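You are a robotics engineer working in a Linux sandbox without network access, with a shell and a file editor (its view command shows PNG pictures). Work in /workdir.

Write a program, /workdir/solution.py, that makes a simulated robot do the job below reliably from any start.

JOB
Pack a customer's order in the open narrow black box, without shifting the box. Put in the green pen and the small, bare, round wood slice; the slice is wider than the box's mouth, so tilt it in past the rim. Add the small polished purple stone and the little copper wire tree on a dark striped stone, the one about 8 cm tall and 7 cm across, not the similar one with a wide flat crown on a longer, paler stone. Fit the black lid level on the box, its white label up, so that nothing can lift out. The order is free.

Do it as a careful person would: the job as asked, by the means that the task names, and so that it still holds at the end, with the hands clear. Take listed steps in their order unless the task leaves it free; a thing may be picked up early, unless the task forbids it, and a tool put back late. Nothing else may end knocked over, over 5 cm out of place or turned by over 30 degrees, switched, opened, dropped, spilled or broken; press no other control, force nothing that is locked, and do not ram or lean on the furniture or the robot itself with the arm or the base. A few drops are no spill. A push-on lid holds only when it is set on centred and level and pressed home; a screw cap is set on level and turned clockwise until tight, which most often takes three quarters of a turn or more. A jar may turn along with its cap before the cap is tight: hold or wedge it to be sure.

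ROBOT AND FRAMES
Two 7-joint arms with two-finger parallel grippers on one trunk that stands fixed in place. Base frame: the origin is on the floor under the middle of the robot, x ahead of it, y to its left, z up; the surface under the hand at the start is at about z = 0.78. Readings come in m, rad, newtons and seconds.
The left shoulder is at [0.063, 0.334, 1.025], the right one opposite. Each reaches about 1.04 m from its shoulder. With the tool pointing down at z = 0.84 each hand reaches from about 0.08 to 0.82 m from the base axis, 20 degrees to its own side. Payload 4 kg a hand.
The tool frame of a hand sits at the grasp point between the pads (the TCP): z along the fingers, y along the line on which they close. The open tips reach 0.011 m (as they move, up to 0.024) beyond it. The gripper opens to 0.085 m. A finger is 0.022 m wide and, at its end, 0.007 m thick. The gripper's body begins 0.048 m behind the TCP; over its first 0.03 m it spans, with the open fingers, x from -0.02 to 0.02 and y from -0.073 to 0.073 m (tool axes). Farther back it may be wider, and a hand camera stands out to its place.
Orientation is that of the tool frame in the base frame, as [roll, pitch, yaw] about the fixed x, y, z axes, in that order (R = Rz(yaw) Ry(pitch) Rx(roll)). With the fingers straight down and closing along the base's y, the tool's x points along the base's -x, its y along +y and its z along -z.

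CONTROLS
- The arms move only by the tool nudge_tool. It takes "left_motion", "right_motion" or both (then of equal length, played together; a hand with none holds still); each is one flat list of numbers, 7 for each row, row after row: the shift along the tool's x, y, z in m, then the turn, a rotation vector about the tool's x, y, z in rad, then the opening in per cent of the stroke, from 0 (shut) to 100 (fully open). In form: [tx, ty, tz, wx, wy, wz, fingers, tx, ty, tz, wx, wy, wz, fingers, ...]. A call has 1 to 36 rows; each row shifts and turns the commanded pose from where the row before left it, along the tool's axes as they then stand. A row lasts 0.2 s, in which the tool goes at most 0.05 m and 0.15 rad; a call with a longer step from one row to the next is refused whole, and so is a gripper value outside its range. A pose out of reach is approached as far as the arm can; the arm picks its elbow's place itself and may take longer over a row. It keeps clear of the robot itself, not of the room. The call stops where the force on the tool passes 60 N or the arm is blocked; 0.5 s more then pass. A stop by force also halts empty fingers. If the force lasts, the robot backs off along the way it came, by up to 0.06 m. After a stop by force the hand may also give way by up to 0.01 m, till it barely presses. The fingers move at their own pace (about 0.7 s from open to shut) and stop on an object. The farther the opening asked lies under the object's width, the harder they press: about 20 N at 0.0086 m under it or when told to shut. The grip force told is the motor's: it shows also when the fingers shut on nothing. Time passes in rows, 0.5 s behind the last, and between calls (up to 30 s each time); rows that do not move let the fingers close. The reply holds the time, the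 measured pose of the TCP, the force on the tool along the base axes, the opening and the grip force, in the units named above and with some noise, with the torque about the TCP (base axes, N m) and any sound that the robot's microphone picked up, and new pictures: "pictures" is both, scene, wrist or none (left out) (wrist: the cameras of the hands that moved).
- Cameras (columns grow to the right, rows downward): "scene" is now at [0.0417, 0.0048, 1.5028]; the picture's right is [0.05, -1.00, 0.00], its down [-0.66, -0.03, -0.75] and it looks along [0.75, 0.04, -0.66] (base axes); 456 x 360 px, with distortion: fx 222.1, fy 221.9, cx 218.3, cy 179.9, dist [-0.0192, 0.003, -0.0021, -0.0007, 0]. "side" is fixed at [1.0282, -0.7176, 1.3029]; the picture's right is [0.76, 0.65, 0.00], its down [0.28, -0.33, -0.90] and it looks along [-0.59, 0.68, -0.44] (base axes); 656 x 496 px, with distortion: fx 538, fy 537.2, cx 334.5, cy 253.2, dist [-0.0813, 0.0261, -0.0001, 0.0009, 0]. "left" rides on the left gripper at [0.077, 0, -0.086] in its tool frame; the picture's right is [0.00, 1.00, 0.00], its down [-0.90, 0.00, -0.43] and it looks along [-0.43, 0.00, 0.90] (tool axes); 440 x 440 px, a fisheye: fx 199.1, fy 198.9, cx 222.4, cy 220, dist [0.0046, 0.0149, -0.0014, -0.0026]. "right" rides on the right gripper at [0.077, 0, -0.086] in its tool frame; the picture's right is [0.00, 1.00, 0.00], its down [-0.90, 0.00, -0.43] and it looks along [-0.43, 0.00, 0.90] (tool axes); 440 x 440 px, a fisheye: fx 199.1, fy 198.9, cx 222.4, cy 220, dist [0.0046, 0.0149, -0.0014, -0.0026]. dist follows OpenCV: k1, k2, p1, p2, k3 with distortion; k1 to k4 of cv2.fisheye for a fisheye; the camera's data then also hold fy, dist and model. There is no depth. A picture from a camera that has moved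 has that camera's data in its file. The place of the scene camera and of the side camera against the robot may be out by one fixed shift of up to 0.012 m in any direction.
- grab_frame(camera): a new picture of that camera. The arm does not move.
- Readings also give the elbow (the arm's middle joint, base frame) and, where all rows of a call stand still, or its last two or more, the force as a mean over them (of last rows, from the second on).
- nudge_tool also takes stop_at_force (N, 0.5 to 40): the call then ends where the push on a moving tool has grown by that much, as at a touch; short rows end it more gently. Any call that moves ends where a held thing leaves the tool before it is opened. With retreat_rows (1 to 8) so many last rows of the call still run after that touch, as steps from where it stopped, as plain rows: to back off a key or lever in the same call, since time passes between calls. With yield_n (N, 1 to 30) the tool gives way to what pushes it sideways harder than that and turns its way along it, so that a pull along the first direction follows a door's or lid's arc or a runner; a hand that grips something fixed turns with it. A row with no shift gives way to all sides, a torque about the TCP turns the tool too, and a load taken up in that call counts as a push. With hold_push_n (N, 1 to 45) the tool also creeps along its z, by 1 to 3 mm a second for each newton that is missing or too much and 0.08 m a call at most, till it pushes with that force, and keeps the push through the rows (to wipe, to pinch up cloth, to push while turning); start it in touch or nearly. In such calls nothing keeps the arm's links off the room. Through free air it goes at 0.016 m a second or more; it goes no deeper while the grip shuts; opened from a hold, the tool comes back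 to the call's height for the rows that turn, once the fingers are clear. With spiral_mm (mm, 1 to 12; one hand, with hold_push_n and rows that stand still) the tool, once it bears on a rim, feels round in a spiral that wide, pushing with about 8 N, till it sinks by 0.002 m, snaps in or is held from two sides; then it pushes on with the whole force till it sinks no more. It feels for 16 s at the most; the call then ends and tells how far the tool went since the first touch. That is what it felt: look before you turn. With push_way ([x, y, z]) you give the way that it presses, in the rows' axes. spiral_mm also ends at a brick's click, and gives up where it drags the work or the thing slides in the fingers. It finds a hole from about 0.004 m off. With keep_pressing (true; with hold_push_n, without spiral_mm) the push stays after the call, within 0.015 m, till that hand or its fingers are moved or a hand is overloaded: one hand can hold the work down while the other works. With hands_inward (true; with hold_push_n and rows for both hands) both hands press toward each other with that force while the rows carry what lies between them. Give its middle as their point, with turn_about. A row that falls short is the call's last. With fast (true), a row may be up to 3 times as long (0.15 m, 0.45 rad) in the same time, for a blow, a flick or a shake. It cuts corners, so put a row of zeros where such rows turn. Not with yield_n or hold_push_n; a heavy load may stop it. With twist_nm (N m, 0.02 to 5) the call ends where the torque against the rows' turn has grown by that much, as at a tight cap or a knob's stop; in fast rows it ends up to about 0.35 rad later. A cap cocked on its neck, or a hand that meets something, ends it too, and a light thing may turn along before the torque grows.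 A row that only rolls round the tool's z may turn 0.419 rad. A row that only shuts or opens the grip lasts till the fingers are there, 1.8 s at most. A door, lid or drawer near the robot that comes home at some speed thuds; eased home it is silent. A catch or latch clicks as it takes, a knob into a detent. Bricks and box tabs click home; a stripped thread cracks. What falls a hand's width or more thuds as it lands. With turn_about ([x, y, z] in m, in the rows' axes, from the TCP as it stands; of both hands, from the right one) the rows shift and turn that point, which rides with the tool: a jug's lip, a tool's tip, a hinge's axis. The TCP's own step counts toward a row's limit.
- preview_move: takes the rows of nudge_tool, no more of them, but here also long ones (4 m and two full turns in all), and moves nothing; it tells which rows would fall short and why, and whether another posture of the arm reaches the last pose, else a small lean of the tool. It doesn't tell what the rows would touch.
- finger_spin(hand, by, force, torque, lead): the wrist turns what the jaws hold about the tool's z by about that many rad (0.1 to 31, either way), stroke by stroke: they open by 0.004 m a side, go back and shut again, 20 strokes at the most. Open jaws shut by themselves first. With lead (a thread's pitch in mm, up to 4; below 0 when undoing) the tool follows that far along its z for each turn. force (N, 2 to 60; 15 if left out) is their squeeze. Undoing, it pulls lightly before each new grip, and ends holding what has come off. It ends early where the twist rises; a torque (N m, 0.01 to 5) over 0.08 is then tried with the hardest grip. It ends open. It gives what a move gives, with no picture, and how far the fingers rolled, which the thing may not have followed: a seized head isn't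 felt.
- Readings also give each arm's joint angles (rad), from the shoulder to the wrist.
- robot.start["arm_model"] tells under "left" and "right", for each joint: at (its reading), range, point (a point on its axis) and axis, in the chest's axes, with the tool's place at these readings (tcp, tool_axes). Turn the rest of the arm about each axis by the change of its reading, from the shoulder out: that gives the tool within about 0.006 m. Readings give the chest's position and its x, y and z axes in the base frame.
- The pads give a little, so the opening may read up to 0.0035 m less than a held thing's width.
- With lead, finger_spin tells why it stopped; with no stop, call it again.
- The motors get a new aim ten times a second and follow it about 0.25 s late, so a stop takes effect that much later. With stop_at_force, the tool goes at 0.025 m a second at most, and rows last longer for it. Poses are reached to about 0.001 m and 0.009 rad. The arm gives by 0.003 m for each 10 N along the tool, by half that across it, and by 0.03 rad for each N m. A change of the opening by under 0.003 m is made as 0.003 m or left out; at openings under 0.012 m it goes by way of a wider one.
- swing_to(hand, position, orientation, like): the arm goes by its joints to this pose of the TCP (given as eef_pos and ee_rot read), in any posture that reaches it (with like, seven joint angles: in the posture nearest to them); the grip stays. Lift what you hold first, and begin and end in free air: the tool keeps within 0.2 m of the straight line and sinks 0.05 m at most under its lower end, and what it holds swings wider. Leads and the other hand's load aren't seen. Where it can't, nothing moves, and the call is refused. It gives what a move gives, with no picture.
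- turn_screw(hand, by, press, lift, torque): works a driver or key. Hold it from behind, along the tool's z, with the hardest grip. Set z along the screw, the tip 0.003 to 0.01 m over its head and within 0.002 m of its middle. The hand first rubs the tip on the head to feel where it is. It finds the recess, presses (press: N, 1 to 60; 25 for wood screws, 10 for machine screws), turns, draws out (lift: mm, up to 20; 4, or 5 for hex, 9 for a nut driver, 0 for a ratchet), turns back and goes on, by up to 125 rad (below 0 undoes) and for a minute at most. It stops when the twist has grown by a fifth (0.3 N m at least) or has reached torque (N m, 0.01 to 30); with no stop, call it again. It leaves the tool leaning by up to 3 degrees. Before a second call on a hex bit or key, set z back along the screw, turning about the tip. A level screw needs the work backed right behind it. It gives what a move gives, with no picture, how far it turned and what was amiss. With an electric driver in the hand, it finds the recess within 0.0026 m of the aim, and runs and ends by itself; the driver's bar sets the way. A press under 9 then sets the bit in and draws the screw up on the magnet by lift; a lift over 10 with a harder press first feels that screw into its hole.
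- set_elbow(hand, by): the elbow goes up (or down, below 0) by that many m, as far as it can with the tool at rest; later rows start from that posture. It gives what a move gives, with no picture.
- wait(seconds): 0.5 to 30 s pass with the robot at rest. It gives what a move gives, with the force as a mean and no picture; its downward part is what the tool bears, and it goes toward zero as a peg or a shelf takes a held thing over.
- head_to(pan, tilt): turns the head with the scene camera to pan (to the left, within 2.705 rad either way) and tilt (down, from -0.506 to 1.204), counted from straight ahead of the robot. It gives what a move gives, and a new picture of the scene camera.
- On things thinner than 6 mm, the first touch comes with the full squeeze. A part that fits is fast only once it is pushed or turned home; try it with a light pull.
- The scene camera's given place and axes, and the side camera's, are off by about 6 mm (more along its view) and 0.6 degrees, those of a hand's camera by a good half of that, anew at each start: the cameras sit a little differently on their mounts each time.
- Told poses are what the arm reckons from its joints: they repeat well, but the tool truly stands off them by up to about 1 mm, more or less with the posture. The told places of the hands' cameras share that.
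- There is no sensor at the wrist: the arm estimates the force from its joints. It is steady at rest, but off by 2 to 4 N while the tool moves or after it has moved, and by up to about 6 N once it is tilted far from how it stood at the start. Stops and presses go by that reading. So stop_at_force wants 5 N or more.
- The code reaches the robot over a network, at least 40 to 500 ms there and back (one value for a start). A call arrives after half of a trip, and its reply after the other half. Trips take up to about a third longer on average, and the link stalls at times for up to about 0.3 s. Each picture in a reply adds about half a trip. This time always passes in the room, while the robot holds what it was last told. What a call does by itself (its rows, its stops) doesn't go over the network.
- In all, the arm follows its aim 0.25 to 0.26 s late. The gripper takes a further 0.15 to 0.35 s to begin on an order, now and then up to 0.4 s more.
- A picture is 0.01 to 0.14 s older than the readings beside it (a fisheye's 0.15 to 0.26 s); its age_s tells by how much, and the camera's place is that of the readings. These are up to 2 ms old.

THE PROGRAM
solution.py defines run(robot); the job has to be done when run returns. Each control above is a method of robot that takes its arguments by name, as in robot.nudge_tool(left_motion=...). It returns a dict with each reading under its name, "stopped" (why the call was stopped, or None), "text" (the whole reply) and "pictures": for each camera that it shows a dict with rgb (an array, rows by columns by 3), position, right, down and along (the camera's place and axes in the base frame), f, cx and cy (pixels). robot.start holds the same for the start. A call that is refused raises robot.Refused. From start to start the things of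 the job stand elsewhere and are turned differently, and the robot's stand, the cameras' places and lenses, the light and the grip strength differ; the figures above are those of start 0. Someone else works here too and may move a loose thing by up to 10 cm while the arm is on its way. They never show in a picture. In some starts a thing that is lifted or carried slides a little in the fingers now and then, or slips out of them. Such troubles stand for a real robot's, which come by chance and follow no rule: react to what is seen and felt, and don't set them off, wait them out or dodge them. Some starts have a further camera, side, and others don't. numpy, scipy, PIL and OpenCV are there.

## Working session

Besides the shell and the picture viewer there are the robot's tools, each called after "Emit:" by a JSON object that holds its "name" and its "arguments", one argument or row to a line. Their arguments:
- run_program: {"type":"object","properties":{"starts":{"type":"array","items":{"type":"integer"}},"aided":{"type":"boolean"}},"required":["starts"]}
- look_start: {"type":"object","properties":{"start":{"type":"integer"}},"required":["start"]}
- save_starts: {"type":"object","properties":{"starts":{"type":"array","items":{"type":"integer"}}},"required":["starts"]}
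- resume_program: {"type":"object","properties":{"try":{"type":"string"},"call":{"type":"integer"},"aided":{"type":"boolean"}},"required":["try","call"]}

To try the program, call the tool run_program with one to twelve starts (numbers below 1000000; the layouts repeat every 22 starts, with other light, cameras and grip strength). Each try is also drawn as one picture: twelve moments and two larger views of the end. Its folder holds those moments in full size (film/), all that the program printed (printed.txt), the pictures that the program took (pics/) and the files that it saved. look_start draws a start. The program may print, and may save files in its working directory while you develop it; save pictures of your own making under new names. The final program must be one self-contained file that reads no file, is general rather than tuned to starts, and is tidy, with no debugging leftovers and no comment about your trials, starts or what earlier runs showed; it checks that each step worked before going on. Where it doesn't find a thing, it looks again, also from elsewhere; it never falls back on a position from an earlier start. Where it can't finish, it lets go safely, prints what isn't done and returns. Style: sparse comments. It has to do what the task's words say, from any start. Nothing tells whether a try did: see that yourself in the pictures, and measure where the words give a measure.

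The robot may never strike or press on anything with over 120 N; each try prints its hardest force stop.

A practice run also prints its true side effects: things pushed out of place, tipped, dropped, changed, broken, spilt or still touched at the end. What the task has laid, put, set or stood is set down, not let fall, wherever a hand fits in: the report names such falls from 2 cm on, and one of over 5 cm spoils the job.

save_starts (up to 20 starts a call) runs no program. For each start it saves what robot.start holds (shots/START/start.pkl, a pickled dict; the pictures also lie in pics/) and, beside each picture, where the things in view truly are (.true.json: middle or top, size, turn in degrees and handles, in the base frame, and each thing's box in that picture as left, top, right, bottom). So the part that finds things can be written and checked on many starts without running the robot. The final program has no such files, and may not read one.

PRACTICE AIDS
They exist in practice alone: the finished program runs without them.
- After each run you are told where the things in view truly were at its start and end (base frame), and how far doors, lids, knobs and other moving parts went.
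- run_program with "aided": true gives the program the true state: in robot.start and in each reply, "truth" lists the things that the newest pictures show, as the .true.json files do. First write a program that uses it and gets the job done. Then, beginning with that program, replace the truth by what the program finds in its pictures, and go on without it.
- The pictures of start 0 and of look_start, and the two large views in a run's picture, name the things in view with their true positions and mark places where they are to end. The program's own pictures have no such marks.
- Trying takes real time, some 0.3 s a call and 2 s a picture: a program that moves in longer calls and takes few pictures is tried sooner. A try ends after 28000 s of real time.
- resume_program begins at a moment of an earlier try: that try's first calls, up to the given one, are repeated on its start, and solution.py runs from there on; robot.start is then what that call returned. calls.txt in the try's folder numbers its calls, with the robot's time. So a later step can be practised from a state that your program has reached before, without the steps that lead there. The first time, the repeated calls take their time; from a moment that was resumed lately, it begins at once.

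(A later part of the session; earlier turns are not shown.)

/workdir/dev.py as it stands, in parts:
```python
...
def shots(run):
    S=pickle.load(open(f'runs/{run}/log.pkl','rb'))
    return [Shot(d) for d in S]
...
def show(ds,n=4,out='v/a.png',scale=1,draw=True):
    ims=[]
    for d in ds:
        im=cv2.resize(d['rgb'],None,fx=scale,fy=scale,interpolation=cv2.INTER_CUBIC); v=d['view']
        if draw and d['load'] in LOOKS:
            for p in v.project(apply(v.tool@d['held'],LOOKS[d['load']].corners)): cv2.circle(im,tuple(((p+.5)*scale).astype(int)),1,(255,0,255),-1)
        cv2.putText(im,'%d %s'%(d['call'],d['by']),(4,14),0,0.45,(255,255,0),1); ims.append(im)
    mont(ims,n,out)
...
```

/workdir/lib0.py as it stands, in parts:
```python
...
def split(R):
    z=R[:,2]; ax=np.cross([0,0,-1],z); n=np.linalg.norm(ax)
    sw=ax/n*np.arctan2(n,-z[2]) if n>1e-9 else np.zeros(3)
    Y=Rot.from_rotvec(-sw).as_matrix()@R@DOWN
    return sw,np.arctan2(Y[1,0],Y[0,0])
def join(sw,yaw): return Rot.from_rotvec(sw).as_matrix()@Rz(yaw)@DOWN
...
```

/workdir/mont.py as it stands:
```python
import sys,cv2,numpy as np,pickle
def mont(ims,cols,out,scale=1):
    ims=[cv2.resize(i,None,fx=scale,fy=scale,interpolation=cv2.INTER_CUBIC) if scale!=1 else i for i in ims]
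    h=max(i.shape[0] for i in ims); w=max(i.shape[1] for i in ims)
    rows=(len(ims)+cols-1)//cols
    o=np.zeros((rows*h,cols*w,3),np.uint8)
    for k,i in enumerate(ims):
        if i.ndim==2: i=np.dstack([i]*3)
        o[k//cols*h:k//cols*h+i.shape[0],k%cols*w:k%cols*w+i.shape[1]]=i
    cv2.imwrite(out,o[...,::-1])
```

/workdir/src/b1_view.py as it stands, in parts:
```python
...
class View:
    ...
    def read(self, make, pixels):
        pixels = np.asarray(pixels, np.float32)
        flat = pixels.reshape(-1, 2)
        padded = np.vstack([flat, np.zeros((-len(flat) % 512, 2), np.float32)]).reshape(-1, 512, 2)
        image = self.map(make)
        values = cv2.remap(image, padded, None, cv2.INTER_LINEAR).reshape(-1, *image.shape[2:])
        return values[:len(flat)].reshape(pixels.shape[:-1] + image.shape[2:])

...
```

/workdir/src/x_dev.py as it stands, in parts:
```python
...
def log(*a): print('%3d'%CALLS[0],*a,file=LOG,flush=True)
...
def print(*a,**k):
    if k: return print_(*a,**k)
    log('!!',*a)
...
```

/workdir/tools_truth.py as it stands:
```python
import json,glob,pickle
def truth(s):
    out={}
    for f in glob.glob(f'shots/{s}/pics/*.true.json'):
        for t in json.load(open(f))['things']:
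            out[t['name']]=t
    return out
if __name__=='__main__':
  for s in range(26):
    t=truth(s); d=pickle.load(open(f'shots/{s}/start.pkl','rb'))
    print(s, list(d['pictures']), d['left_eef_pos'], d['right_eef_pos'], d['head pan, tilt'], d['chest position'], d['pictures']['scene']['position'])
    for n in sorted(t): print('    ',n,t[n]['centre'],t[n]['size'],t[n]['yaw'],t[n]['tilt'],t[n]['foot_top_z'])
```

Emit:
{"name": "run_program", "arguments": {
  "starts": [0,1,2,3,6,7,8,10,11,14],
  "aided": true
}}

```text
start 0: the program ran to its end; ended at 377 s after 159 calls; force stops 0; side effects: none; picture: runs/022_start0/film.png
truly, at the start (base frame, m): pen middle [0.515, -0.192, 0.785], turned 157.0 degrees; black packing box middle [0.562, -0.025, 0.828], turned -9.0 degrees; small wood slice middle [0.666, -0.368, 0.787], turned -21.0 degrees; little copper tree middle [0.761, -0.004, 0.82], turned -90.0 degrees; tumbled amethyst middle [0.537, -0.356, 0.787], turned 48.0 degrees; black packing box lid middle [0.537, 0.321, 0.794], turned -24.0 degrees
truly, at the end (base frame, m): pen middle [0.56, -0.02, 0.788], turned -114.0 degrees; black packing box middle [0.561, -0.027, 0.828], turned -9.0 degrees; small wood slice middle [0.557, -0.058, 0.809], turned -74.0 degrees; little copper tree middle [0.56, 0.011, 0.832], turned -130.0 degrees; tumbled amethyst middle [0.547, -0.085, 0.791], turned 9.0 degrees; black packing box lid middle [0.561, -0.027, 0.866], turned -9.0 degrees

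start 1: the program ran to its end; ended at 757 s after 376 calls; force stops 0; side effects: none; picture: runs/022_start1/film.png
truly, at the start (base frame, m): pen middle [0.502, -0.057, 0.785], turned 137.0 degrees; black packing box middle [0.492, 0.283, 0.828], turned -17.0 degrees; small wood slice middle [0.63, -0.13, 0.787], turned 175.0 degrees; little copper tree middle [0.665, 0.058, 0.82], turned 1.0 degrees; tumbled amethyst middle [0.45, -0.321, 0.787], turned -99.0 degrees; black packing box lid middle [0.5, 0.111, 0.794], turned -78.0 degrees; trailing bead plant middle [0.753, 0.253, 0.837], turned -90.0 degrees; flat copper tree middle [0.758, 0.139, 0.821], turned -90.0 degrees; lacy copper tree middle [0.801, 0.361, 0.846], turned -90.0 degrees
truly, at the end (base frame, m): pen middle [0.472, 0.29, 0.788], turned 71.0 degrees; black packing box middle [0.493, 0.283, 0.828], turned -17.0 degrees; small wood slice middle [0.497, 0.313, 0.815], turned 136.0 degrees; little copper tree middle [0.488, 0.244, 0.826], turned 43.0 degrees; tumbled amethyst middle [0.516, 0.065, 0.787], turned -31.0 degrees; black packing box lid middle [0.5, 0.113, 0.794], turned -77.0 degrees

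start 2: the program ran to its end; ended at 403 s after 193 calls; force stops 0; side effects: none; picture: runs/022_start2/film.png
truly, at the start (base frame, m): pen middle [0.434, -0.027, 0.785], turned 31.0 degrees; black packing box middle [0.55, 0.05, 0.828], turned 0.0 degrees; small wood slice middle [0.639, -0.023, 0.787], turned -75.0 degrees; little copper tree middle [0.666, 0.094, 0.82], turned -141.0 degrees; tumbled amethyst middle [0.454, -0.404, 0.787], turned -37.0 degrees; black packing box lid middle [0.458, 0.254, 0.794], turned 9.0 degrees; trailing bead plant middle [0.753, 0.253, 0.837], turned -90.0 degrees
truly, at the end (base frame, m): pen middle [0.536, 0.054, 0.79], turned 100.0 degrees; black packing box middle [0.55, 0.05, 0.828], turned -1.0 degrees; small wood slice middle [0.549, 0.019, 0.81], turned -112.0 degrees; little copper tree middle [0.555, 0.088, 0.827], turned -108.0 degrees; tumbled amethyst middle [0.533, -0.007, 0.794], turned -37.0 degrees; black packing box lid middle [0.551, 0.049, 0.866], turned -1.0 degrees

start 3: the program ran to its end; ended at 1432 s after 676 calls; force stops 0; side effects: none; picture: runs/022_start3/film.png
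truly, at the start (base frame, m): pen middle [0.515, -0.043, 0.785], turned -60.0 degrees; black packing box middle [0.576, 0.098, 0.828], turned -100.0 degrees; small wood slice middle [0.51, -0.216, 0.787], turned -12.0 degrees; little copper tree middle [0.811, 0.096, 0.82], turned -90.0 degrees; tumbled amethyst middle [0.602, -0.047, 0.787], turned 119.0 degrees; black packing box lid middle [0.575, 0.358, 0.794], turned 32.0 degrees
truly, at the end (base frame, m): pen middle [0.575, 0.061, 0.788], turned 160.0 degrees; black packing box middle [0.577, 0.074, 0.828], turned -98.0 degrees; small wood slice middle [0.547, 0.079, 0.808], turned 42.0 degrees; little copper tree middle [0.621, 0.076, 0.826], turned 138.0 degrees; tumbled amethyst middle [0.514, 0.066, 0.791], turned -86.0 degrees; black packing box lid middle [0.582, 0.279, 0.794], turned 0.0 degrees

start 6: the program ran to its end; ended at 625 s after 297 calls; force stops 0; side effects: none; picture: runs/022_start6/film.png
truly, at the start (base frame, m): pen middle [0.519, -0.165, 0.785], turned 155.0 degrees; black packing box middle [0.588, -0.049, 0.828], turned -92.0 degrees; small wood slice middle [0.633, -0.39, 0.787], turned -161.0 degrees; little copper tree middle [0.639, -0.141, 0.82], turned 97.0 degrees; tumbled amethyst middle [0.497, -0.363, 0.787], turned 163.0 degrees; black packing box lid middle [0.652, 0.421, 0.794], turned -3.0 degrees
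truly, at the end (base frame, m): pen middle [0.59, -0.056, 0.789], turned 160.0 degrees; black packing box middle [0.59, -0.05, 0.828], turned -92.0 degrees; small wood slice middle [0.622, -0.052, 0.81], turned -168.0 degrees; little copper tree middle [0.547, -0.056, 0.831], turned -33.0 degrees; tumbled amethyst middle [0.646, -0.055, 0.791], turned -98.0 degrees; black packing box lid middle [0.591, -0.05, 0.866], turned 88.0 degrees

start 7: the program ran to its end; ended at 1066 s after 513 calls; force stops 0; side effects: none; picture: runs/022_start7/film.png
truly, at the start (base frame, m): pen middle [0.499, 0.093, 0.785], turned -36.0 degrees; black packing box middle [0.625, -0.027, 0.828], turned 6.0 degrees; small wood slice middle [0.424, -0.241, 0.787], turned 102.0 degrees; little copper tree middle [0.761, 0.046, 0.82], turned -90.0 degrees; tumbled amethyst middle [0.547, -0.026, 0.787], turned 81.0 degrees; black packing box lid middle [0.597, 0.283, 0.794], turned -153.0 degrees; trailing bead plant middle [0.753, 0.253, 0.837], turned -90.0 degrees
truly, at the end (base frame, m): pen middle [0.577, -0.036, 0.788], turned -87.0 degrees; black packing box middle [0.601, -0.028, 0.828], turned 5.0 degrees; small wood slice middle [0.605, -0.001, 0.815], turned -84.0 degrees; little copper tree middle [0.611, -0.066, 0.825], turned 67.0 degrees; tumbled amethyst middle [0.62, -0.006, 0.793], turned -83.0 degrees; black packing box lid middle [0.53, 0.201, 0.794], turned -180.0 degrees

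start 8: the program ran to its end; ended at 1079 s after 599 calls; force stops 0; side effects: none; picture: runs/022_start8/film.png
truly, at the start (base frame, m): pen middle [0.619, -0.201, 0.785], turned 10.0 degrees; black packing box middle [0.432, 0.096, 0.828], turned -6.0 degrees; small wood slice middle [0.558, -0.05, 0.787], turned 26.0 degrees; little copper tree middle [0.761, 0.096, 0.82], turned -90.0 degrees; tumbled amethyst middle [0.442, -0.042, 0.787], turned 78.0 degrees; black packing box lid middle [0.455, 0.378, 0.794], turned 84.0 degrees
truly, at the end (base frame, m): pen middle [0.384, 0.099, 0.789], turned -99.0 degrees; black packing box middle [0.409, 0.098, 0.828], turned -6.0 degrees; small wood slice middle [0.412, 0.125, 0.809], turned -9.0 degrees; little copper tree middle [0.411, 0.056, 0.825], turned 56.0 degrees; tumbled amethyst middle [0.439, 0.159, 0.794], turned -96.0 degrees; black packing box lid middle [0.591, 0.075, 0.794], turned 1.0 degrees; tree pendant in its resin mould middle [0.755, 0.655, 0.786], turned -90.0 degrees

start 10: the program ran to its end; ended at 481 s after 212 calls; force stops 0; side effects: none; picture: runs/022_start10/film.png
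truly, at the start (base frame, m): pen middle [0.566, -0.295, 0.785], turned 42.0 degrees; black packing box middle [0.627, 0.096, 0.828], turned -2.0 degrees; small wood slice middle [0.597, -0.138, 0.787], turned -24.0 degrees; little copper tree middle [0.761, 0.046, 0.82], turned -90.0 degrees; tumbled amethyst middle [0.454, -0.291, 0.787], turned -129.0 degrees; black packing box lid middle [0.479, 0.366, 0.794], turned -53.0 degrees
truly, at the end (base frame, m): pen middle [0.617, 0.095, 0.79], turned -98.0 degrees; black packing box middle [0.625, 0.099, 0.828], turned -3.0 degrees; small wood slice middle [0.625, 0.133, 0.809], turned 107.0 degrees; little copper tree middle [0.628, 0.058, 0.832], turned 69.0 degrees; tumbled amethyst middle [0.64, 0.112, 0.791], turned -45.0 degrees; black packing box lid middle [0.625, 0.098, 0.866], turned -3.0 degrees

start 11: the program ran to its end; ended at 1283 s after 586 calls; force stops 0; side effects: none; picture: runs/022_start11/film.png
truly, at the start (base frame, m): pen middle [0.617, -0.209, 0.785], turned 48.0 degrees; black packing box middle [0.627, 0.054, 0.828], turned 164.0 degrees; small wood slice middle [0.59, -0.331, 0.787], turned -17.0 degrees; little copper tree middle [0.761, 0.096, 0.82], turned -90.0 degrees; tumbled amethyst middle [0.667, -0.327, 0.787], turned 7.0 degrees; black packing box lid middle [0.55, 0.384, 0.794], turned -6.0 degrees
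truly, at the end (base frame, m): pen middle [0.617, 0.054, 0.789], turned -93.0 degrees; black packing box middle [0.611, 0.059, 0.828], turned 164.0 degrees; small wood slice middle [0.62, 0.089, 0.809], turned -131.0 degrees; little copper tree middle [0.596, 0.023, 0.828], turned 52.0 degrees; tumbled amethyst middle [0.637, 0.113, 0.793], turned 152.0 degrees; black packing box lid middle [0.561, 0.318, 0.794], turned 0.0 degrees; tree pendant in its resin mould middle [0.755, 0.655, 0.786], turned -90.0 degrees

start 14: the program ran to its end; ended at 806 s after 351 calls; force stops 0; side effects: none; picture: runs/022_start14/film.png
truly, at the start (base frame, m): pen middle [0.543, -0.02, 0.785], turned -166.0 degrees; black packing box middle [0.567, 0.085, 0.828], turned 116.0 degrees; small wood slice middle [0.505, -0.182, 0.787], turned 6.0 degrees; little copper tree middle [0.811, 0.046, 0.82], turned -90.0 degrees; tumbled amethyst middle [0.628, -0.407, 0.787], turned 22.0 degrees; black packing box lid middle [0.493, 0.355, 0.794], turned 6.0 degrees
truly, at the end (base frame, m): pen middle [0.559, 0.092, 0.79], turned 43.0 degrees; black packing box middle [0.566, 0.101, 0.828], turned 114.0 degrees; small wood slice middle [0.593, 0.113, 0.81], turned -58.0 degrees; little copper tree middle [0.669, 0.057, 0.803], turned -103.0 degrees; tumbled amethyst middle [0.614, 0.126, 0.791], turned -97.0 degrees; black packing box lid middle [0.493, 0.355, 0.794], turned 6.0 degrees
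```

```bash
cd /workdir && cat > ev.py <<'E'
import sys,glob,re
for d in sorted(glob.glob(f'runs/{sys.argv[1]}_start*'),key=lambda p:int(p.split('start')[1])):
    L=open(d+'/log.txt').read().splitlines(); print('==',d)
    for l in L:
        if re.search(r'!!|ROLL|SWING|REACH|Error|NOT SEEN|sound|False',l): print('  ',l[:150])
    print('   picks',' '.join(re.sub(r'.*PICK (\w+) (\w)\w+ cost (\S+) (\w).*',r'\1:\2\3\4',l) for l in L if 'PICK' in l))
    print('   rel',' '.join(re.sub(r'.*release (\w+) bottom (\S+).*',r'\1:\2',l) for l in L if 'release' in l))
    c=[l for l in L if '  in [' in l]
    if c: print('  ',re.sub(r'.*?\] ','',c[-1],1)[:230])
E
python3 ev.py 022
```

```text
== runs/022_start0
   159 !! The order is packed and the lid is on.
   picks pen:l0.3d stone:r0.0d slice:r1.8v slice:l0.3d tree:r4.3v tree:l0.0d lid:l0.0d
   rel pen:-0.6 stone:11.7 slice:5.2 slice:6.8 tree:-0.1 tree:13.7 lid:71.1
   pen [7, 2] t47 z[0.78, 0.796] | box [1, -1] t0 z[0.78, 0.877] | slice [-31, -2] t37 z[0.775, 0.842] | tree [38, 6] t11 z[0.785, 0.878] | stone [-59, 4] t0 z[0.784, 0.798]
== runs/022_start1
    54 !! pen: stopped in row 4 (left hand): the held thing left the tool; the commanded pose is now the measured one
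   113 !! stone: stopped in row 12 (left hand): the held thing left the tool; the commanded pose is now the measured one
   144 !! stone: there is no way to grip the stone
   172 !! stone: there is no way to grip the stone
   201 !! stone: there is no way to grip the stone
   229 !! stone: there is no way to grip the stone
   257 !! stone: there is no way to grip the stone
   285 !! stone: there is no way to grip the stone
   314 !! stone: there is no way to grip the stone
   376 !! Not done: stone, lid
   picks pen:r0.0v pen:l0.0d pen:l0.3d stone:l0.5d slice:l0.5d tree:l3.9d
   rel pen:-1.4 pen:30.0 pen:-1.4 stone:68.4 slice:4.4 tree:13.7
   pen [0, 22] t36 z[0.781, 0.796] | box [0, -1] t0 z[0.78, 0.877] | slice [30, 4] t52 z[0.779, 0.851] | tree [-39, -7] t8 z[0.781, 0.871]
== runs/022_start2
    97 !! slice: the slice does not go in
   193 !! The order is packed and the lid is on.
   picks pen:l0.0d stone:r0.4d slice:r2.7v slice:l0.0d slice:l0.3d tree:l3.7d lid:l0.1d
   rel pen:-1.8 stone:13.6 slice:-0.4 slice:0.9 slice:4.9 tree:13.6 lid:70.9
   pen [5, 14] t34 z[0.782, 0.797] | box [1, -1] t0 z[0.78, 0.877] | slice [-30, 0] t39 z[0.775, 0.845] | tree [39, -4] t22 z[0.775, 0.88] | stone [-56, 17] t39 z[0.777, 0.811]
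== runs/022_start3
    75 !! slice: stopped in row 10 (left hand): the held thing left the tool; the commanded pose is now the measured one
   116 !! slice: stopped in row 7 (left hand): the held thing left the tool; the commanded pose is now the measured one
   157 !! slice: stopped in row 10 (left hand): the held thing left the tool; the commanded pose is now the measured one
   234 !! tree: stopped in row 5 (left hand): the held thing left the tool; the commanded pose is now the measured one
   308 !! lid: the lid does not go on
   311 !! lid: the lid left the fingers
   368 !! lid: the lid does not go on
   429 !! lid: the lid does not go on
   489 !! lid: the lid does not go on
   549 !! lid: the lid does not go on
   609 !! lid: the lid does not go on
   669 !! lid: the lid does not go on
   676 !! Not done: lid
   picks pen:r0.5d stone:l0.3d slice:l0.0d slice:l0.1d slice:l0.1d slice:l0.4d tree:l5.5v tree:l0.1d tree:l0.2d lid:l0.0d lid:l0.0d lid:l0.3d lid:l0.3d lid:l0.6d lid:l0.6d lid:l0.6d
   rel pen:-1.3 stone:8.8 slice:36.9 slice:51.5 slice:110.5 slice:4.8 tree:2.5 tree:107.0 tree:11.3 lid:19.6 lid:-3.5 lid:-3.4 lid:-3.8 lid:4.6 lid:-3.4 lid:-7.4
   pen [-3, 11] t22 z[0.781, 0.796] | box [1, 0] t0 z[0.78, 0.877] | slice [32, -2] t37 z[0.774, 0.842] | tree [-36, -3] t6 z[0.787, 0.874] | stone [59, 13] t0 z[0.784, 0.798]
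== runs/022_start6
    40 !! pen: stopped in row 5 (left hand): the held thing left the tool; the commanded pose is now the measured one
   118 !! slice: the slice has turned in the fingers
   179 !! tree: stopped in row 8 (right hand): the held thing left the tool; the commanded pose is now the measured one
   217 !! tree: the tree has moved
   225 !! tree: the tree has moved
   247 !! tree: the tree has moved
   297 !! The order is packed and the lid is on.
   picks pen:l1.1d pen:l1.4d stone:r0.0d slice:l2.1d slice:r0.7d tree:r0.8v tree:r1.0v tree:r1.1v tree:r1.2v tree:r0.0d tree:r0.0d lid:l3.7d
   rel pen:86.7 pen:-0.8 stone:13.4 slice:13.7 slice:4.0 tree:99.2 tree:-7.5 tree:13.8 lid:70.7
   pen [1, -8] t18 z[0.781, 0.797] | box [1, -2] t0 z[0.78, 0.877] | slice [32, -2] t38 z[0.781, 0.839] | tree [-42, -7] t12 z[0.785, 0.877] | stone [57, -5] t0 z[0.784, 0.798]
== runs/022_start7
    84   ROLL 17 1
    84   ROLL 17 1
   148 !! lid: the lid does not go on
   208 !! lid: the lid does not go on
   268 !! lid: the lid does not go on
   329 !! lid: the lid does not go on
   389 !! lid: the lid does not go on
   431 !! lid: the lid has moved
   458 !! lid: the lid does not go on
   506   inhand lid False q 0.24 gap 0.0719 slid [0, 0, 0] 0° TRUE slide [-1, 0, 2] tilt 0/0
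   506 !! lid: the lid has slid in the fingers
   513 !! Not done: lid
   picks pen:r0.6d stone:l2.7d slice:l1.5d tree:l5.3v tree:l0.4d lid:l0.8d lid:l0.7d lid:l0.5d lid:l0.6d lid:l0.6d lid:l0.6d lid:l0.6d lid:l0.6d
   rel pen:-1.3 stone:14.0 slice:13.9 tree:0.6 tree:9.4 lid:-3.5 lid:-4.9 lid:-4.2 lid:-4.3 lid:-4.6 lid:-3.3 lid:1.4
   pen [-5, 24] t61 z[0.779, 0.797] | box [1, -2] t0 z[0.78, 0.877] | slice [28, -7] t56 z[0.778, 0.851] | tree [-33, -6] t6 z[0.782, 0.87] | stone [20, -23] t152 z[0.781, 0.806]
== runs/022_start8
    55   grasp False 0.0132 0.0
    55 !! stone: the fingers missed the stone
   178 !! lid: the lid does not go on
   239 !! lid: the lid does not go on
   300 !! lid: the lid does not go on
   360 !! lid: the lid does not go on
   421 !! lid: the lid does not go on
   481 !! lid: the lid does not go on
   531   inhand lid False q 0.05 gap 0.0708 slid [9, 1, -2] 4° TRUE slide [-1, 1, 5] tilt 9/10
   531 !! lid: the lid has slid in the fingers
   592 !! lid: the lid does not go on
   599 !! Not done: lid
   picks pen:l0.7d stone:l0.2d stone:r0.0d slice:l0.0d tree:l4.5v tree:l0.0d lid:l0.2d lid:l0.0d lid:l0.3d lid:l0.3d lid:l0.6d lid:l0.6d lid:l0.6d lid:l0.6d
   rel pen:-1.7 stone:15.5 slice:9.1 tree:1.0 tree:8.4 lid:-3.6 lid:-4.5 lid:-5.2 lid:-5.2 lid:-3.1 lid:-5.3 lid:5.0 lid:-4.2
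   pen [-1, 24] t19 z[0.781, 0.797] | box [2, -1] t0 z[0.78, 0.877] | slice [29, 0] t38 z[0.78, 0.839] | tree [-36, -4] t7 z[0.781, 0.87] | stone [66, -23] t106 z[0.781, 0.807]
== runs/022_start10
    48 !! pen: the pen has moved
   132 !! tree: stopped in row 4 (left hand): the held thing left the tool; the commanded pose is now the measured one
   212 !! The order is packed and the lid is on.
   picks pen:r0.1v pen:l0.1d pen:l1.4d stone:l1.8d slice:l1.2d tree:r7.8v tree:l0.0d tree:l0.3d lid:l0.5d
   rel pen:-1.2 pen:-0.2 stone:3.6 slice:17.8 tree:1.2 tree:30.1 tree:11.7 lid:70.8
   pen [-4, 6] t143 z[0.781, 0.799] | box [0, 0] t0 z[0.78, 0.877] | slice [34, 0] t37 z[0.775, 0.842] | tree [-33, -5] t9 z[0.787, 0.879] | stone [14, -16] t0 z[0.784, 0.798]
== runs/022_start11
   158 !! lid: the lid does not go on
   218 !! lid: the lid does not go on
   278 !! lid: the lid does not go on
   338 !! lid: the lid does not go on
   399 !! lid: the lid does not go on
   459 !! lid: the lid does not go on
   519 !! lid: the lid does not go on
   579 !! lid: the lid does not go on
   586 !! Not done: lid
   picks pen:r0.1v pen:l0.1d stone:r2.1d slice:r1.0d tree:r17.8v tree:l0.0d lid:l0.5d lid:l0.0d lid:l0.3d lid:l0.5d lid:l0.6d lid:l0.6d lid:l0.6d lid:l0.6d
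   rel pen:-1.6 pen:-1.8 stone:9.9 slice:11.4 tree:2.9 tree:13.3 lid:-3.9 lid:-6.7 lid:-0.2 lid:-4.7 lid:-4.1 lid:-3.0 lid:-6.2 lid:-8.2
   pen [-3, -6] t16 z[0.781, 0.796] | box [1, -2] t0 z[0.78, 0.877] | slice [32, -1] t38 z[0.775, 0.844] | tree [-37, 4] t21 z[0.777, 0.883] | stone [60, -11] t31 z[0.778, 0.809]
== runs/022_start14
    74 !! slice: stopped in row 6 (left hand): the held thing left the tool; the commanded pose is now the measured one
   149 !! tree: stopped in row 9 (left hand): the held thing left the tool; the commanded pose is now the measured one
   183 !! tree: there is no way to grip the tree
   216 !! tree: there is no way to grip the tree
   249 !! tree: there is no way to grip the tree
   282 !! tree: there is no way to grip the tree
   315 !! tree: there is no way to grip the tree
   348 !! tree: there is no way to grip the tree
   351 !! Not done: tree, lid
   picks pen:l0.0d stone:r0.2d slice:l0.0d slice:l0.3d tree:l6.5v tree:l0.6d
   rel pen:-2.4 stone:12.7 slice:44.7 slice:6.3 tree:3.5 tree:109.7
   pen [-9, -3] t54 z[0.782, 0.798] | box [1, -1] t0 z[0.78, 0.877] | slice [32, -1] t38 z[0.78, 0.839] | stone [56, 3] t0 z[0.784, 0.798]/workdir/ev.py:9: DeprecationWarning: 'count' is passed as positional argument
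  if c: print('  ',re.sub(r'.*?\] ','',c[-1],1)[:230])
```

```bash
cd /workdir; sed -i 's/c\[-1\],1)/c[-1],count=1)/' ev.py; grep -E "^1[3-5][0-9] " runs/022_start7/log.txt | cut -c1-150; sed -n '128,150p' runs/022_start7/trace.txt | cut -c1-215;  grep -E "^1[6-7][0-9] " runs/022_start8/log.txt | cut -c1-150; grep -E "^1[4-5][0-9] " runs/022_start11/log.txt | cut -c1-150;  grep -E "^(29[0-9]|30[0-9]) " runs/022_start3/log.txt | cut -c1-150; cat > t29.py <<'E'
from dev import *
ds=[]
for s in (7,8,11):
    ds+=[d for d in shots(f'022_start{s}') if d['load']=='lid'][:4]
show(ds,4)
E
python3 t29.py
```

```text
132   grasp True 0.0729 30.7
135   inhand lid True q 0.82 gap 0.0729 slid [0, 0, 4] 0° TRUE slide [-1, -1, 1] tilt 0/0
137   inhand lid True q 0.82 gap 0.0729 slid [0, 0, 4] 0° TRUE slide [0, 1, 1] tilt 1/0
140   inhand lid True q 0.83 gap 0.0729 slid [0, 0, 4] 0° TRUE slide [-1, 0, 1] tilt 0/0
142   inhand lid True q 0.81 gap 0.0729 slid [0, 1, 4] 0° TRUE slide [0, 0, 1] tilt 6/6
146   inhand lid True q 0.81 gap 0.0729 slid [0, 0, 4] 0° TRUE slide [-1, 0, 1] tilt 0/0
148   inhand lid True q 0.82 gap 0.0729 slid [0, 0, 4] 0° TRUE slide [-1, 0, 1] tilt 0/0
148 !! lid: the lid does not go on
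151   release lid bottom -3.5 gap 0.0729
128 grab_ t0.0
129 nudge t324.3 l rows 11 f85.2 pos [0.5976, 0.2824, 0.8106] gap 0.0851 grip 0.1 F [-0.6, -0.6, 0.6] q [0.03, 0.79, -0.09, 1.47, 0.08, 0.88, 0.95]
130 nudge t325.8 l rows 4 f85.2 pos [0.5976, 0.2825, 0.8031] gap 0.0851 grip 0.0 F [-0.7, 0.4, 1.1] q [0.03, 0.81, -0.09, 1.48, 0.09, 0.87, 0.94]
131 nudge t327.9 l rows 2 f71.0 pos [0.5977, 0.2825, 0.8036] gap 0.0739 grip 11.8 F [-1.7, -0.5, 4.2] q [0.03, 0.81, -0.09, 1.48, 0.09, 0.87, 0.95]
132 nudge t329.4 l rows 2 f66.0 pos [0.5978, 0.2824, 0.8041] gap 0.0729 grip 30.7 F [-1.7, -0.7, 4.5] q [0.03, 0.81, -0.09, 1.47, 0.09, 0.87, 0.95]
133 nudge t331.9 l rows 9 f66.0 pos [0.5973, 0.2819, 0.9147] gap 0.0729 grip 29.8 F [-1.7, 0.8, 0.2] q [0.02, 0.66, -0.11, 1.35, 0.08, 1.13, 0.96]
134 nudge t335.3 l rows 14 f66.0 pos [0.6225, -0.0249, 0.9139] gap 0.0729 grip 30.0 F [-1.3, 2.1, -0.3] q [0.51, 1.0, -0.18, 0.68, 0.16, 1.47, 0.85]
135 grab_ t0.0
136 nudge t340.7 l rows 28 f66.0 pos [0.6235, -0.0251, 0.9004] gap 0.0729 grip 29.6 F [-1.0, -1.5, 1.0] q [0.51, 1.0, -0.18, 0.71, 0.16, 1.43, 0.85] stopped in row 22 (left hand): the force on the tool changed by as
137 grab_ t0.0
138 nudge t342.4 l rows 4 f66.0 pos [0.6227, -0.0247, 0.9164] gap 0.0729 grip 30.3 F [-1.4, 0.5, -0.7] q [0.51, 1.0, -0.18, 0.68, 0.16, 1.47, 0.86]
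139 nudge t343.9 l rows 4 f66.0 pos [0.6228, -0.0247, 0.9164] gap 0.0729 grip 29.6 F [-2.0, 0.2, -0.2] q [0.51, 1.0, -0.19, 0.66, 0.16, 1.49, 0.86]
140 grab_ t0.0
141 nudge t345.6 l rows 27 f66.0 pos [0.6302, -0.0277, 0.9219] gap 0.0729 grip 29.9 F [-2.0, 1.5, 0.4] q [0.54, 1.26, -0.18, 0.06, 0.14, 1.92, 0.92] left hand out of reach, approached as far as the arm can: row 4 (r
142 grab_ t0.0
143 nudge t348.9 l rows 4 f66.0 pos [0.6285, -0.0277, 0.9306] gap 0.0729 grip 30.0 F [-1.2, 1.0, 0.1] q [0.54, 1.27, -0.18, 0.02, 0.15, 1.95, 0.92]
144 set_e t350.1 left pos [0.6285, -0.0277, 0.9306] q [0.543, 1.271, -0.182, 0.021, 0.147, 1.953, 0.918] left hand out of reach, approached as far as the arm can: row 1
145 nudge t352.1 l rows 4 f66.0 pos [0.6232, -0.0249, 0.9172] gap 0.0729 grip 29.6 F [-1.0, 0.4, 0.6] q [0.5, 1.01, -0.21, 0.65, 0.17, 1.5, 0.85]
146 grab_ t0.0
147 nudge t357.2 l rows 27 f66.0 pos [0.6213, -0.0272, 0.9012] gap 0.0729 grip 29.7 F [-1.0, 0.9, 1.9] q [0.5, 1.01, -0.2, 0.71, 0.17, 1.44, 0.84] stopped in row 21 (left hand): the force on the tool changed by as m
148 grab_ t0.0
149 nudge t358.9 l rows 4 f66.0 pos [0.6211, -0.0272, 0.9157] gap 0.0729 grip 29.5 F [-0.7, 1.2, -0.6] q [0.51, 1.0, -0.2, 0.67, 0.17, 1.48, 0.84]
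150 nudge t362.2 l rows 13 f66.0 pos [0.5912, 0.2403, 0.8504] gap 0.0729 grip 29.5 F [-0.2, -0.2, 0.6] q [0.02, 0.75, -0.25, 1.44, 0.2, 0.99, 1.25]
163   grasp True 0.0719 23.3
166   inhand lid True q 0.33 gap 0.0719 slid [-1, 0, 5] 1° TRUE slide [-1, 0, 2] tilt 1/0
168   inhand lid True q 0.77 gap 0.0719 slid [-1, 0, 5] 1° TRUE slide [-1, 0, 2] tilt 1/1
171   inhand lid True q 0.78 gap 0.0719 slid [-1, 0, 5] 1° TRUE slide [-1, 0, 1] tilt 0/1
173   inhand lid True q 0.76 gap 0.0719 slid [-1, 0, 5] 1° TRUE slide [-2, 0, 1] tilt 0/1
176   inhand lid True q 0.63 gap 0.0719 slid [-1, 0, 5] 1° TRUE slide [-1, 0, 2] tilt 0/1
178   inhand lid True q 0.76 gap 0.0719 slid [-1, 0, 4] 2° TRUE slide [-2, 0, 0] tilt 0/2
178 !! lid: the lid does not go on
143   grasp True 0.0705 19.4
146   inhand lid True q 0.09 gap 0.0705 slid [0, -1, 7] 0° TRUE slide [0, 0, 5] tilt 0/0
148   inhand lid True q 0.84 gap 0.0705 slid [0, 1, 12] 0° TRUE slide [0, 0, 6] tilt 1/0
151   inhand lid True q 0.91 gap 0.0705 slid [1, 1, 12] 0° TRUE slide [0, -1, 5] tilt 0/0
153   inhand lid True q 0.84 gap 0.0705 slid [1, 2, 12] 0° TRUE slide [0, 0, 5] tilt 1/1
156   inhand lid True q 0.90 gap 0.0705 slid [1, 1, 12] 0° TRUE slide [0, 0, 5] tilt 1/0
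158   inhand lid True q 0.87 gap 0.0705 slid [1, 1, 12] 0° TRUE slide [0, 0, 5] tilt 1/0
158 !! lid: the lid does not go on
293   grasp True 0.0725 30.9
296   inhand lid True q 0.80 gap 0.0725 slid [1, 1, 0] 1° TRUE slide [-1, 0, 1] tilt 0/0
298   inhand lid True q 0.85 gap 0.0725 slid [1, 1, 0] 1° TRUE slide [-1, 0, 1] tilt 1/1
301   inhand lid True q 0.82 gap 0.0725 slid [1, 1, 0] 1° TRUE slide [-1, 0, 0] tilt 1/1
303   inhand lid True q 0.78 gap 0.0725 slid [1, 1, -3] 4° TRUE slide [0, 0, 1] tilt 1/1
306   inhand lid True q 0.87 gap 0.0725 slid [0, 1, 3] 2° TRUE slide [0, 0, 0] tilt 3/3
308   inhand lid True q 0.89 gap 0.0725 slid [0, 1, 2] 2° TRUE slide [-1, 0, 0] tilt 1/1
308 !! lid: the lid does not go on
```

View /workdir/v/a.png

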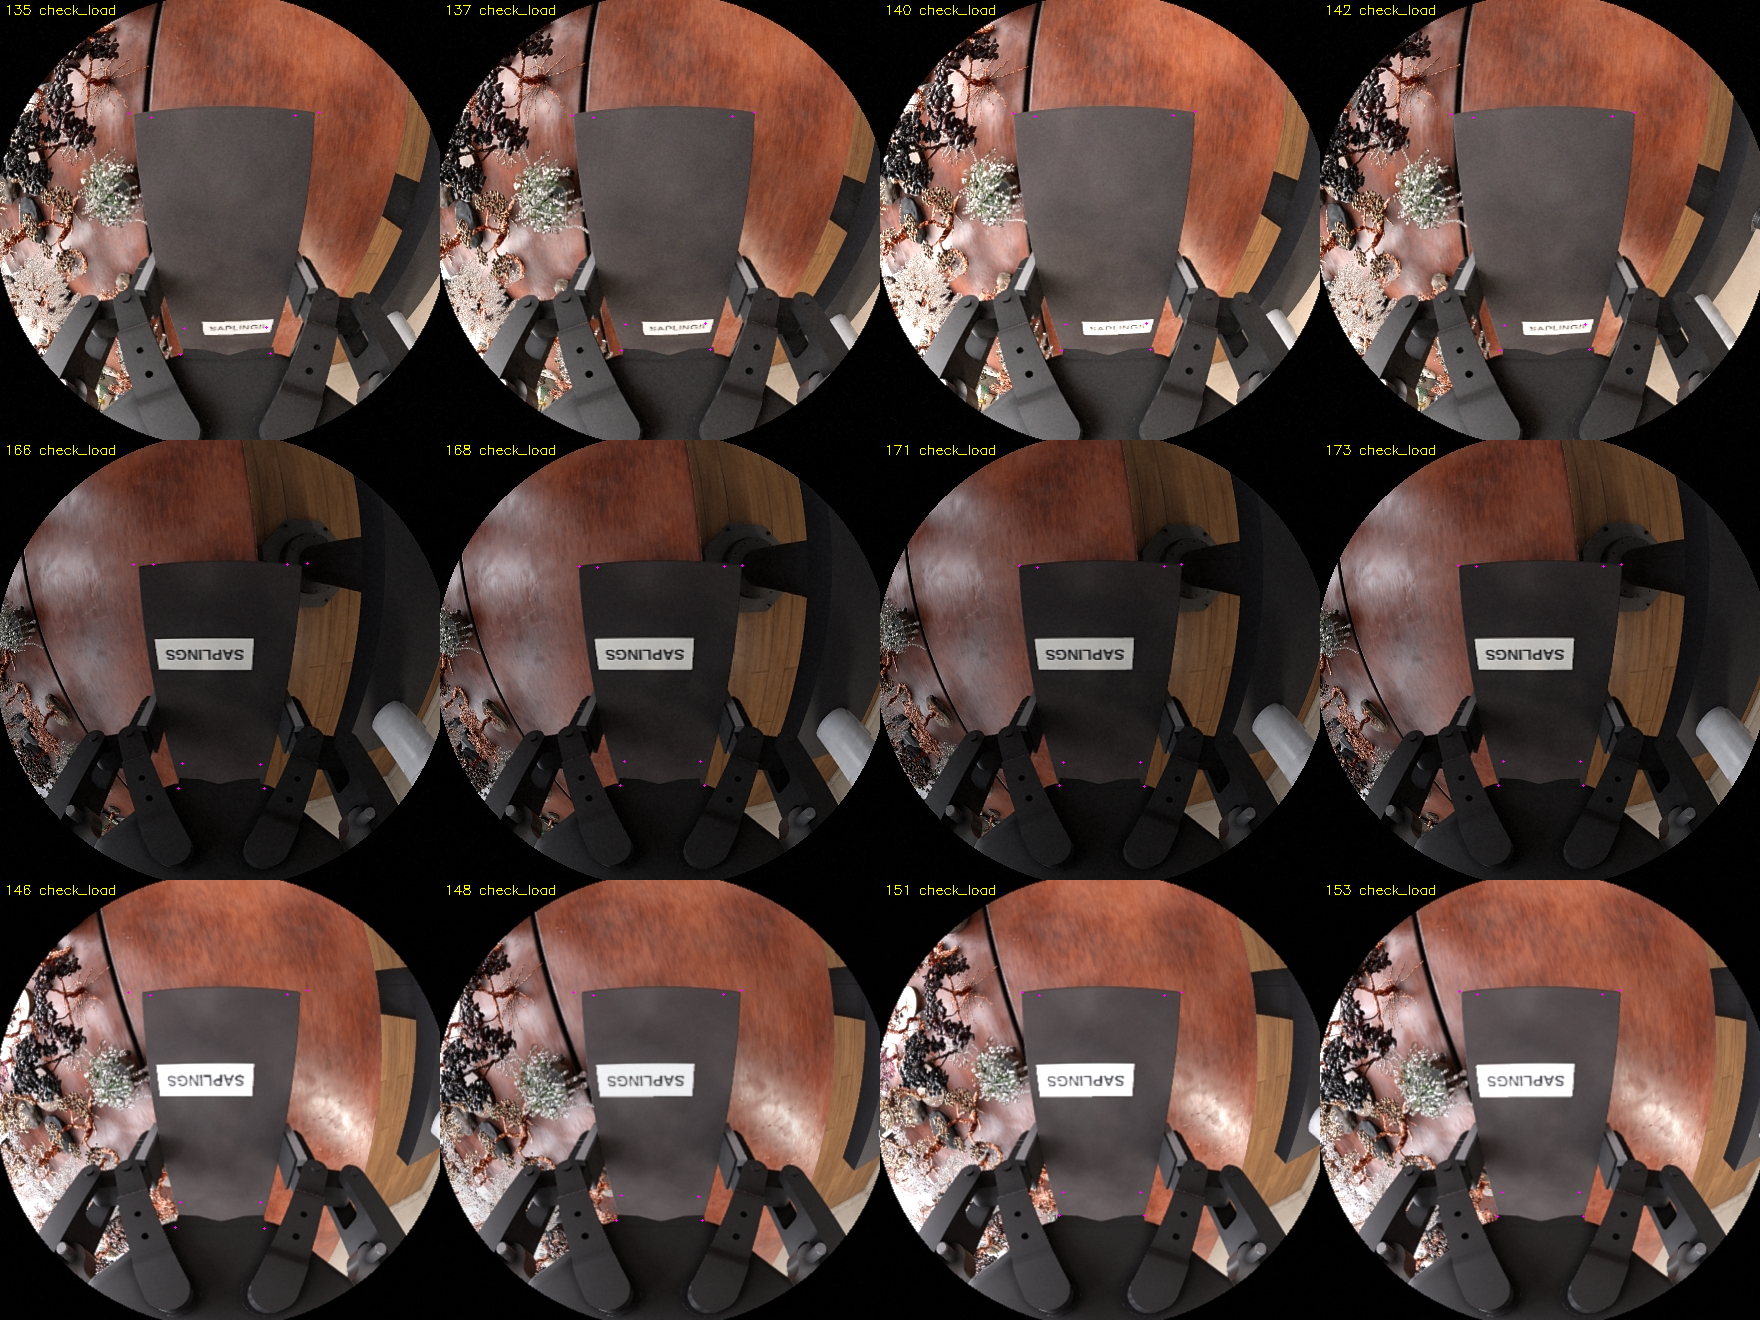

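```bash
cd /workdir && for f in runs/018_*/trace.txt runs/020_*/trace.txt runs/022_*/trace.txt; do echo -n "$f: "; grep -E "rows 2 f(71|66)\.0" $f | head -4 | sed -E 's/.* f([0-9.]+) pos.*gap ([0-9.]+) grip ([0-9.]+).*/\1>\2,\3N/' | tr '\n' ' '; echo; done; for w in "f(18|13)\.0" "f(64|59)\.0" "f(61|56)\.0" "f(41|36)\.0"; do echo "-- $w"; for f in runs/022_*/trace.txt; do echo -n "$f: "; grep -E "rows 2 $w" $f | head -4 | sed -E 's/.* f([0-9.]+) pos.*gap ([0-9.]+) grip ([0-9.]+).*/\1>\2,\3N/' | tr '\n' ' '; echo; done; done
```

```text
runs/018_start0/trace.txt: 
runs/018_start1/trace.txt: 71.0>0.0745,6.0N 66.0>0.0736,19.2N 71.0>0.0745,6.6N 66.0>0.0736,19.1N 
runs/018_start4/trace.txt: 71.0>0.0739,7.3N 66.0>0.0732,22.5N 
runs/018_start6/trace.txt: 71.0>0.0708,0.0N 71.0>0.0741,13.1N 71.0>0.0741,13.0N 71.0>0.0741,13.1N 
runs/020_start0/trace.txt: 71.0>0.0744,6.4N 66.0>0.0737,17.5N 
runs/020_start1/trace.txt: 
runs/020_start2/trace.txt: 
runs/020_start3/trace.txt: 71.0>0.0739,12.8N 
runs/020_start5/trace.txt: 71.0>0.0710,0.1N 71.0>0.0741,7.6N 66.0>0.0733,23.7N 
runs/020_start6/trace.txt: 
runs/022_start0/trace.txt: 71.0>0.0744,6.2N 66.0>0.0737,17.5N 
runs/022_start1/trace.txt: 71.0>0.0712,0.1N 
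runs/022_start10/trace.txt: 71.0>0.0716,0.0N 71.0>0.0745,8.2N 66.0>0.0737,20.4N 
runs/022_start11/trace.txt: 71.0>0.0735,11.7N 66.0>0.0705,19.4N 71.0>0.0715,0.9N 66.0>0.0705,17.0N 
runs/022_start14/trace.txt: 
runs/022_start2/trace.txt: 71.0>0.0736,12.4N 
runs/022_start3/trace.txt: 71.0>0.0739,11.5N 66.0>0.0725,30.9N 71.0>0.0737,9.2N 66.0>0.0720,31.5N 
runs/022_start6/trace.txt: 71.0>0.0741,12.9N 
runs/022_start7/trace.txt: 71.0>0.0739,11.8N 66.0>0.0729,30.7N 71.0>0.0736,11.3N 66.0>0.0723,31.3N 
runs/022_start8/trace.txt: 71.0>0.0739,10.7N 66.0>0.0719,23.3N 71.0>0.0728,7.0N 66.0>0.0715,17.8N 
-- f(18|13)\.0
runs/022_start0/trace.txt: 18.0>0.0221,5.5N 
runs/022_start1/trace.txt: 18.0>0.0196,1.6N 13.0>0.0196,21.2N 
runs/022_start10/trace.txt: 
runs/022_start11/trace.txt: 
runs/022_start14/trace.txt: 
runs/022_start2/trace.txt: 18.0>0.0176,0.1N 18.0>0.0220,16.7N 
runs/022_start3/trace.txt: 18.0>0.0216,17.3N 
runs/022_start6/trace.txt: 18.0>0.0219,16.8N 
runs/022_start7/trace.txt: 
runs/022_start8/trace.txt: 18.0>0.0185,0.0N 13.0>0.0132,0.0N 18.0>0.0220,18.7N 
-- f(64|59)\.0
runs/022_start0/trace.txt: 64.0>0.0677,18.3N 64.0>0.0679,18.8N 
runs/022_start1/trace.txt: 64.0>0.0680,20.6N 
runs/022_start10/trace.txt: 64.0>0.0667,17.9N 
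runs/022_start11/trace.txt: 64.0>0.0680,20.5N 
runs/022_start14/trace.txt: 64.0>0.0680,16.6N 64.0>0.0676,16.4N 
runs/022_start2/trace.txt: 64.0>0.0680,17.2N 64.0>0.0680,16.3N 64.0>0.0680,16.6N 
runs/022_start3/trace.txt: 64.0>0.0677,17.6N 64.0>0.0679,17.1N 64.0>0.0677,17.1N 64.0>0.0672,17.4N 
runs/022_start6/trace.txt: 64.0>0.0675,20.8N 64.0>0.0681,21.2N 
runs/022_start7/trace.txt: 64.0>0.0680,20.2N 64.0>0.0680,20.4N 
runs/022_start8/trace.txt: 64.0>0.0675,19.3N 
-- f(61|56)\.0
runs/022_start0/trace.txt: 61.0>0.0653,18.8N 
runs/022_start1/trace.txt: 61.0>0.0648,21.5N 
runs/022_start10/trace.txt: 61.0>0.0653,18.1N 61.0>0.0653,17.7N 
runs/022_start11/trace.txt: 61.0>0.0655,16.3N 
runs/022_start14/trace.txt: 61.0>0.0656,17.3N 
runs/022_start2/trace.txt: 61.0>0.0652,21.0N 
runs/022_start3/trace.txt: 61.0>0.0653,18.2N 61.0>0.0653,17.6N 
runs/022_start6/trace.txt: 61.0>0.0651,16.8N 
runs/022_start7/trace.txt: 61.0>0.0653,20.2N 
runs/022_start8/trace.txt: 61.0>0.0660,16.6N 
-- f(41|36)\.0
runs/022_start0/trace.txt: 41.0>0.0444,5.0N 36.0>0.0444,18.2N 
runs/022_start1/trace.txt: 
runs/022_start10/trace.txt: 41.0>0.0441,18.3N 
runs/022_start11/trace.txt: 41.0>0.0435,16.6N 
runs/022_start14/trace.txt: 41.0>0.0440,21.2N 
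runs/022_start2/trace.txt: 
runs/022_start3/trace.txt: 41.0>0.0439,16.6N 
runs/022_start6/trace.txt: 41.0>0.0447,17.5N 
runs/022_start7/trace.txt: 41.0>0.0439,17.5N 
runs/022_start8/trace.txt: 41.0>0.0440,18.3N 
```

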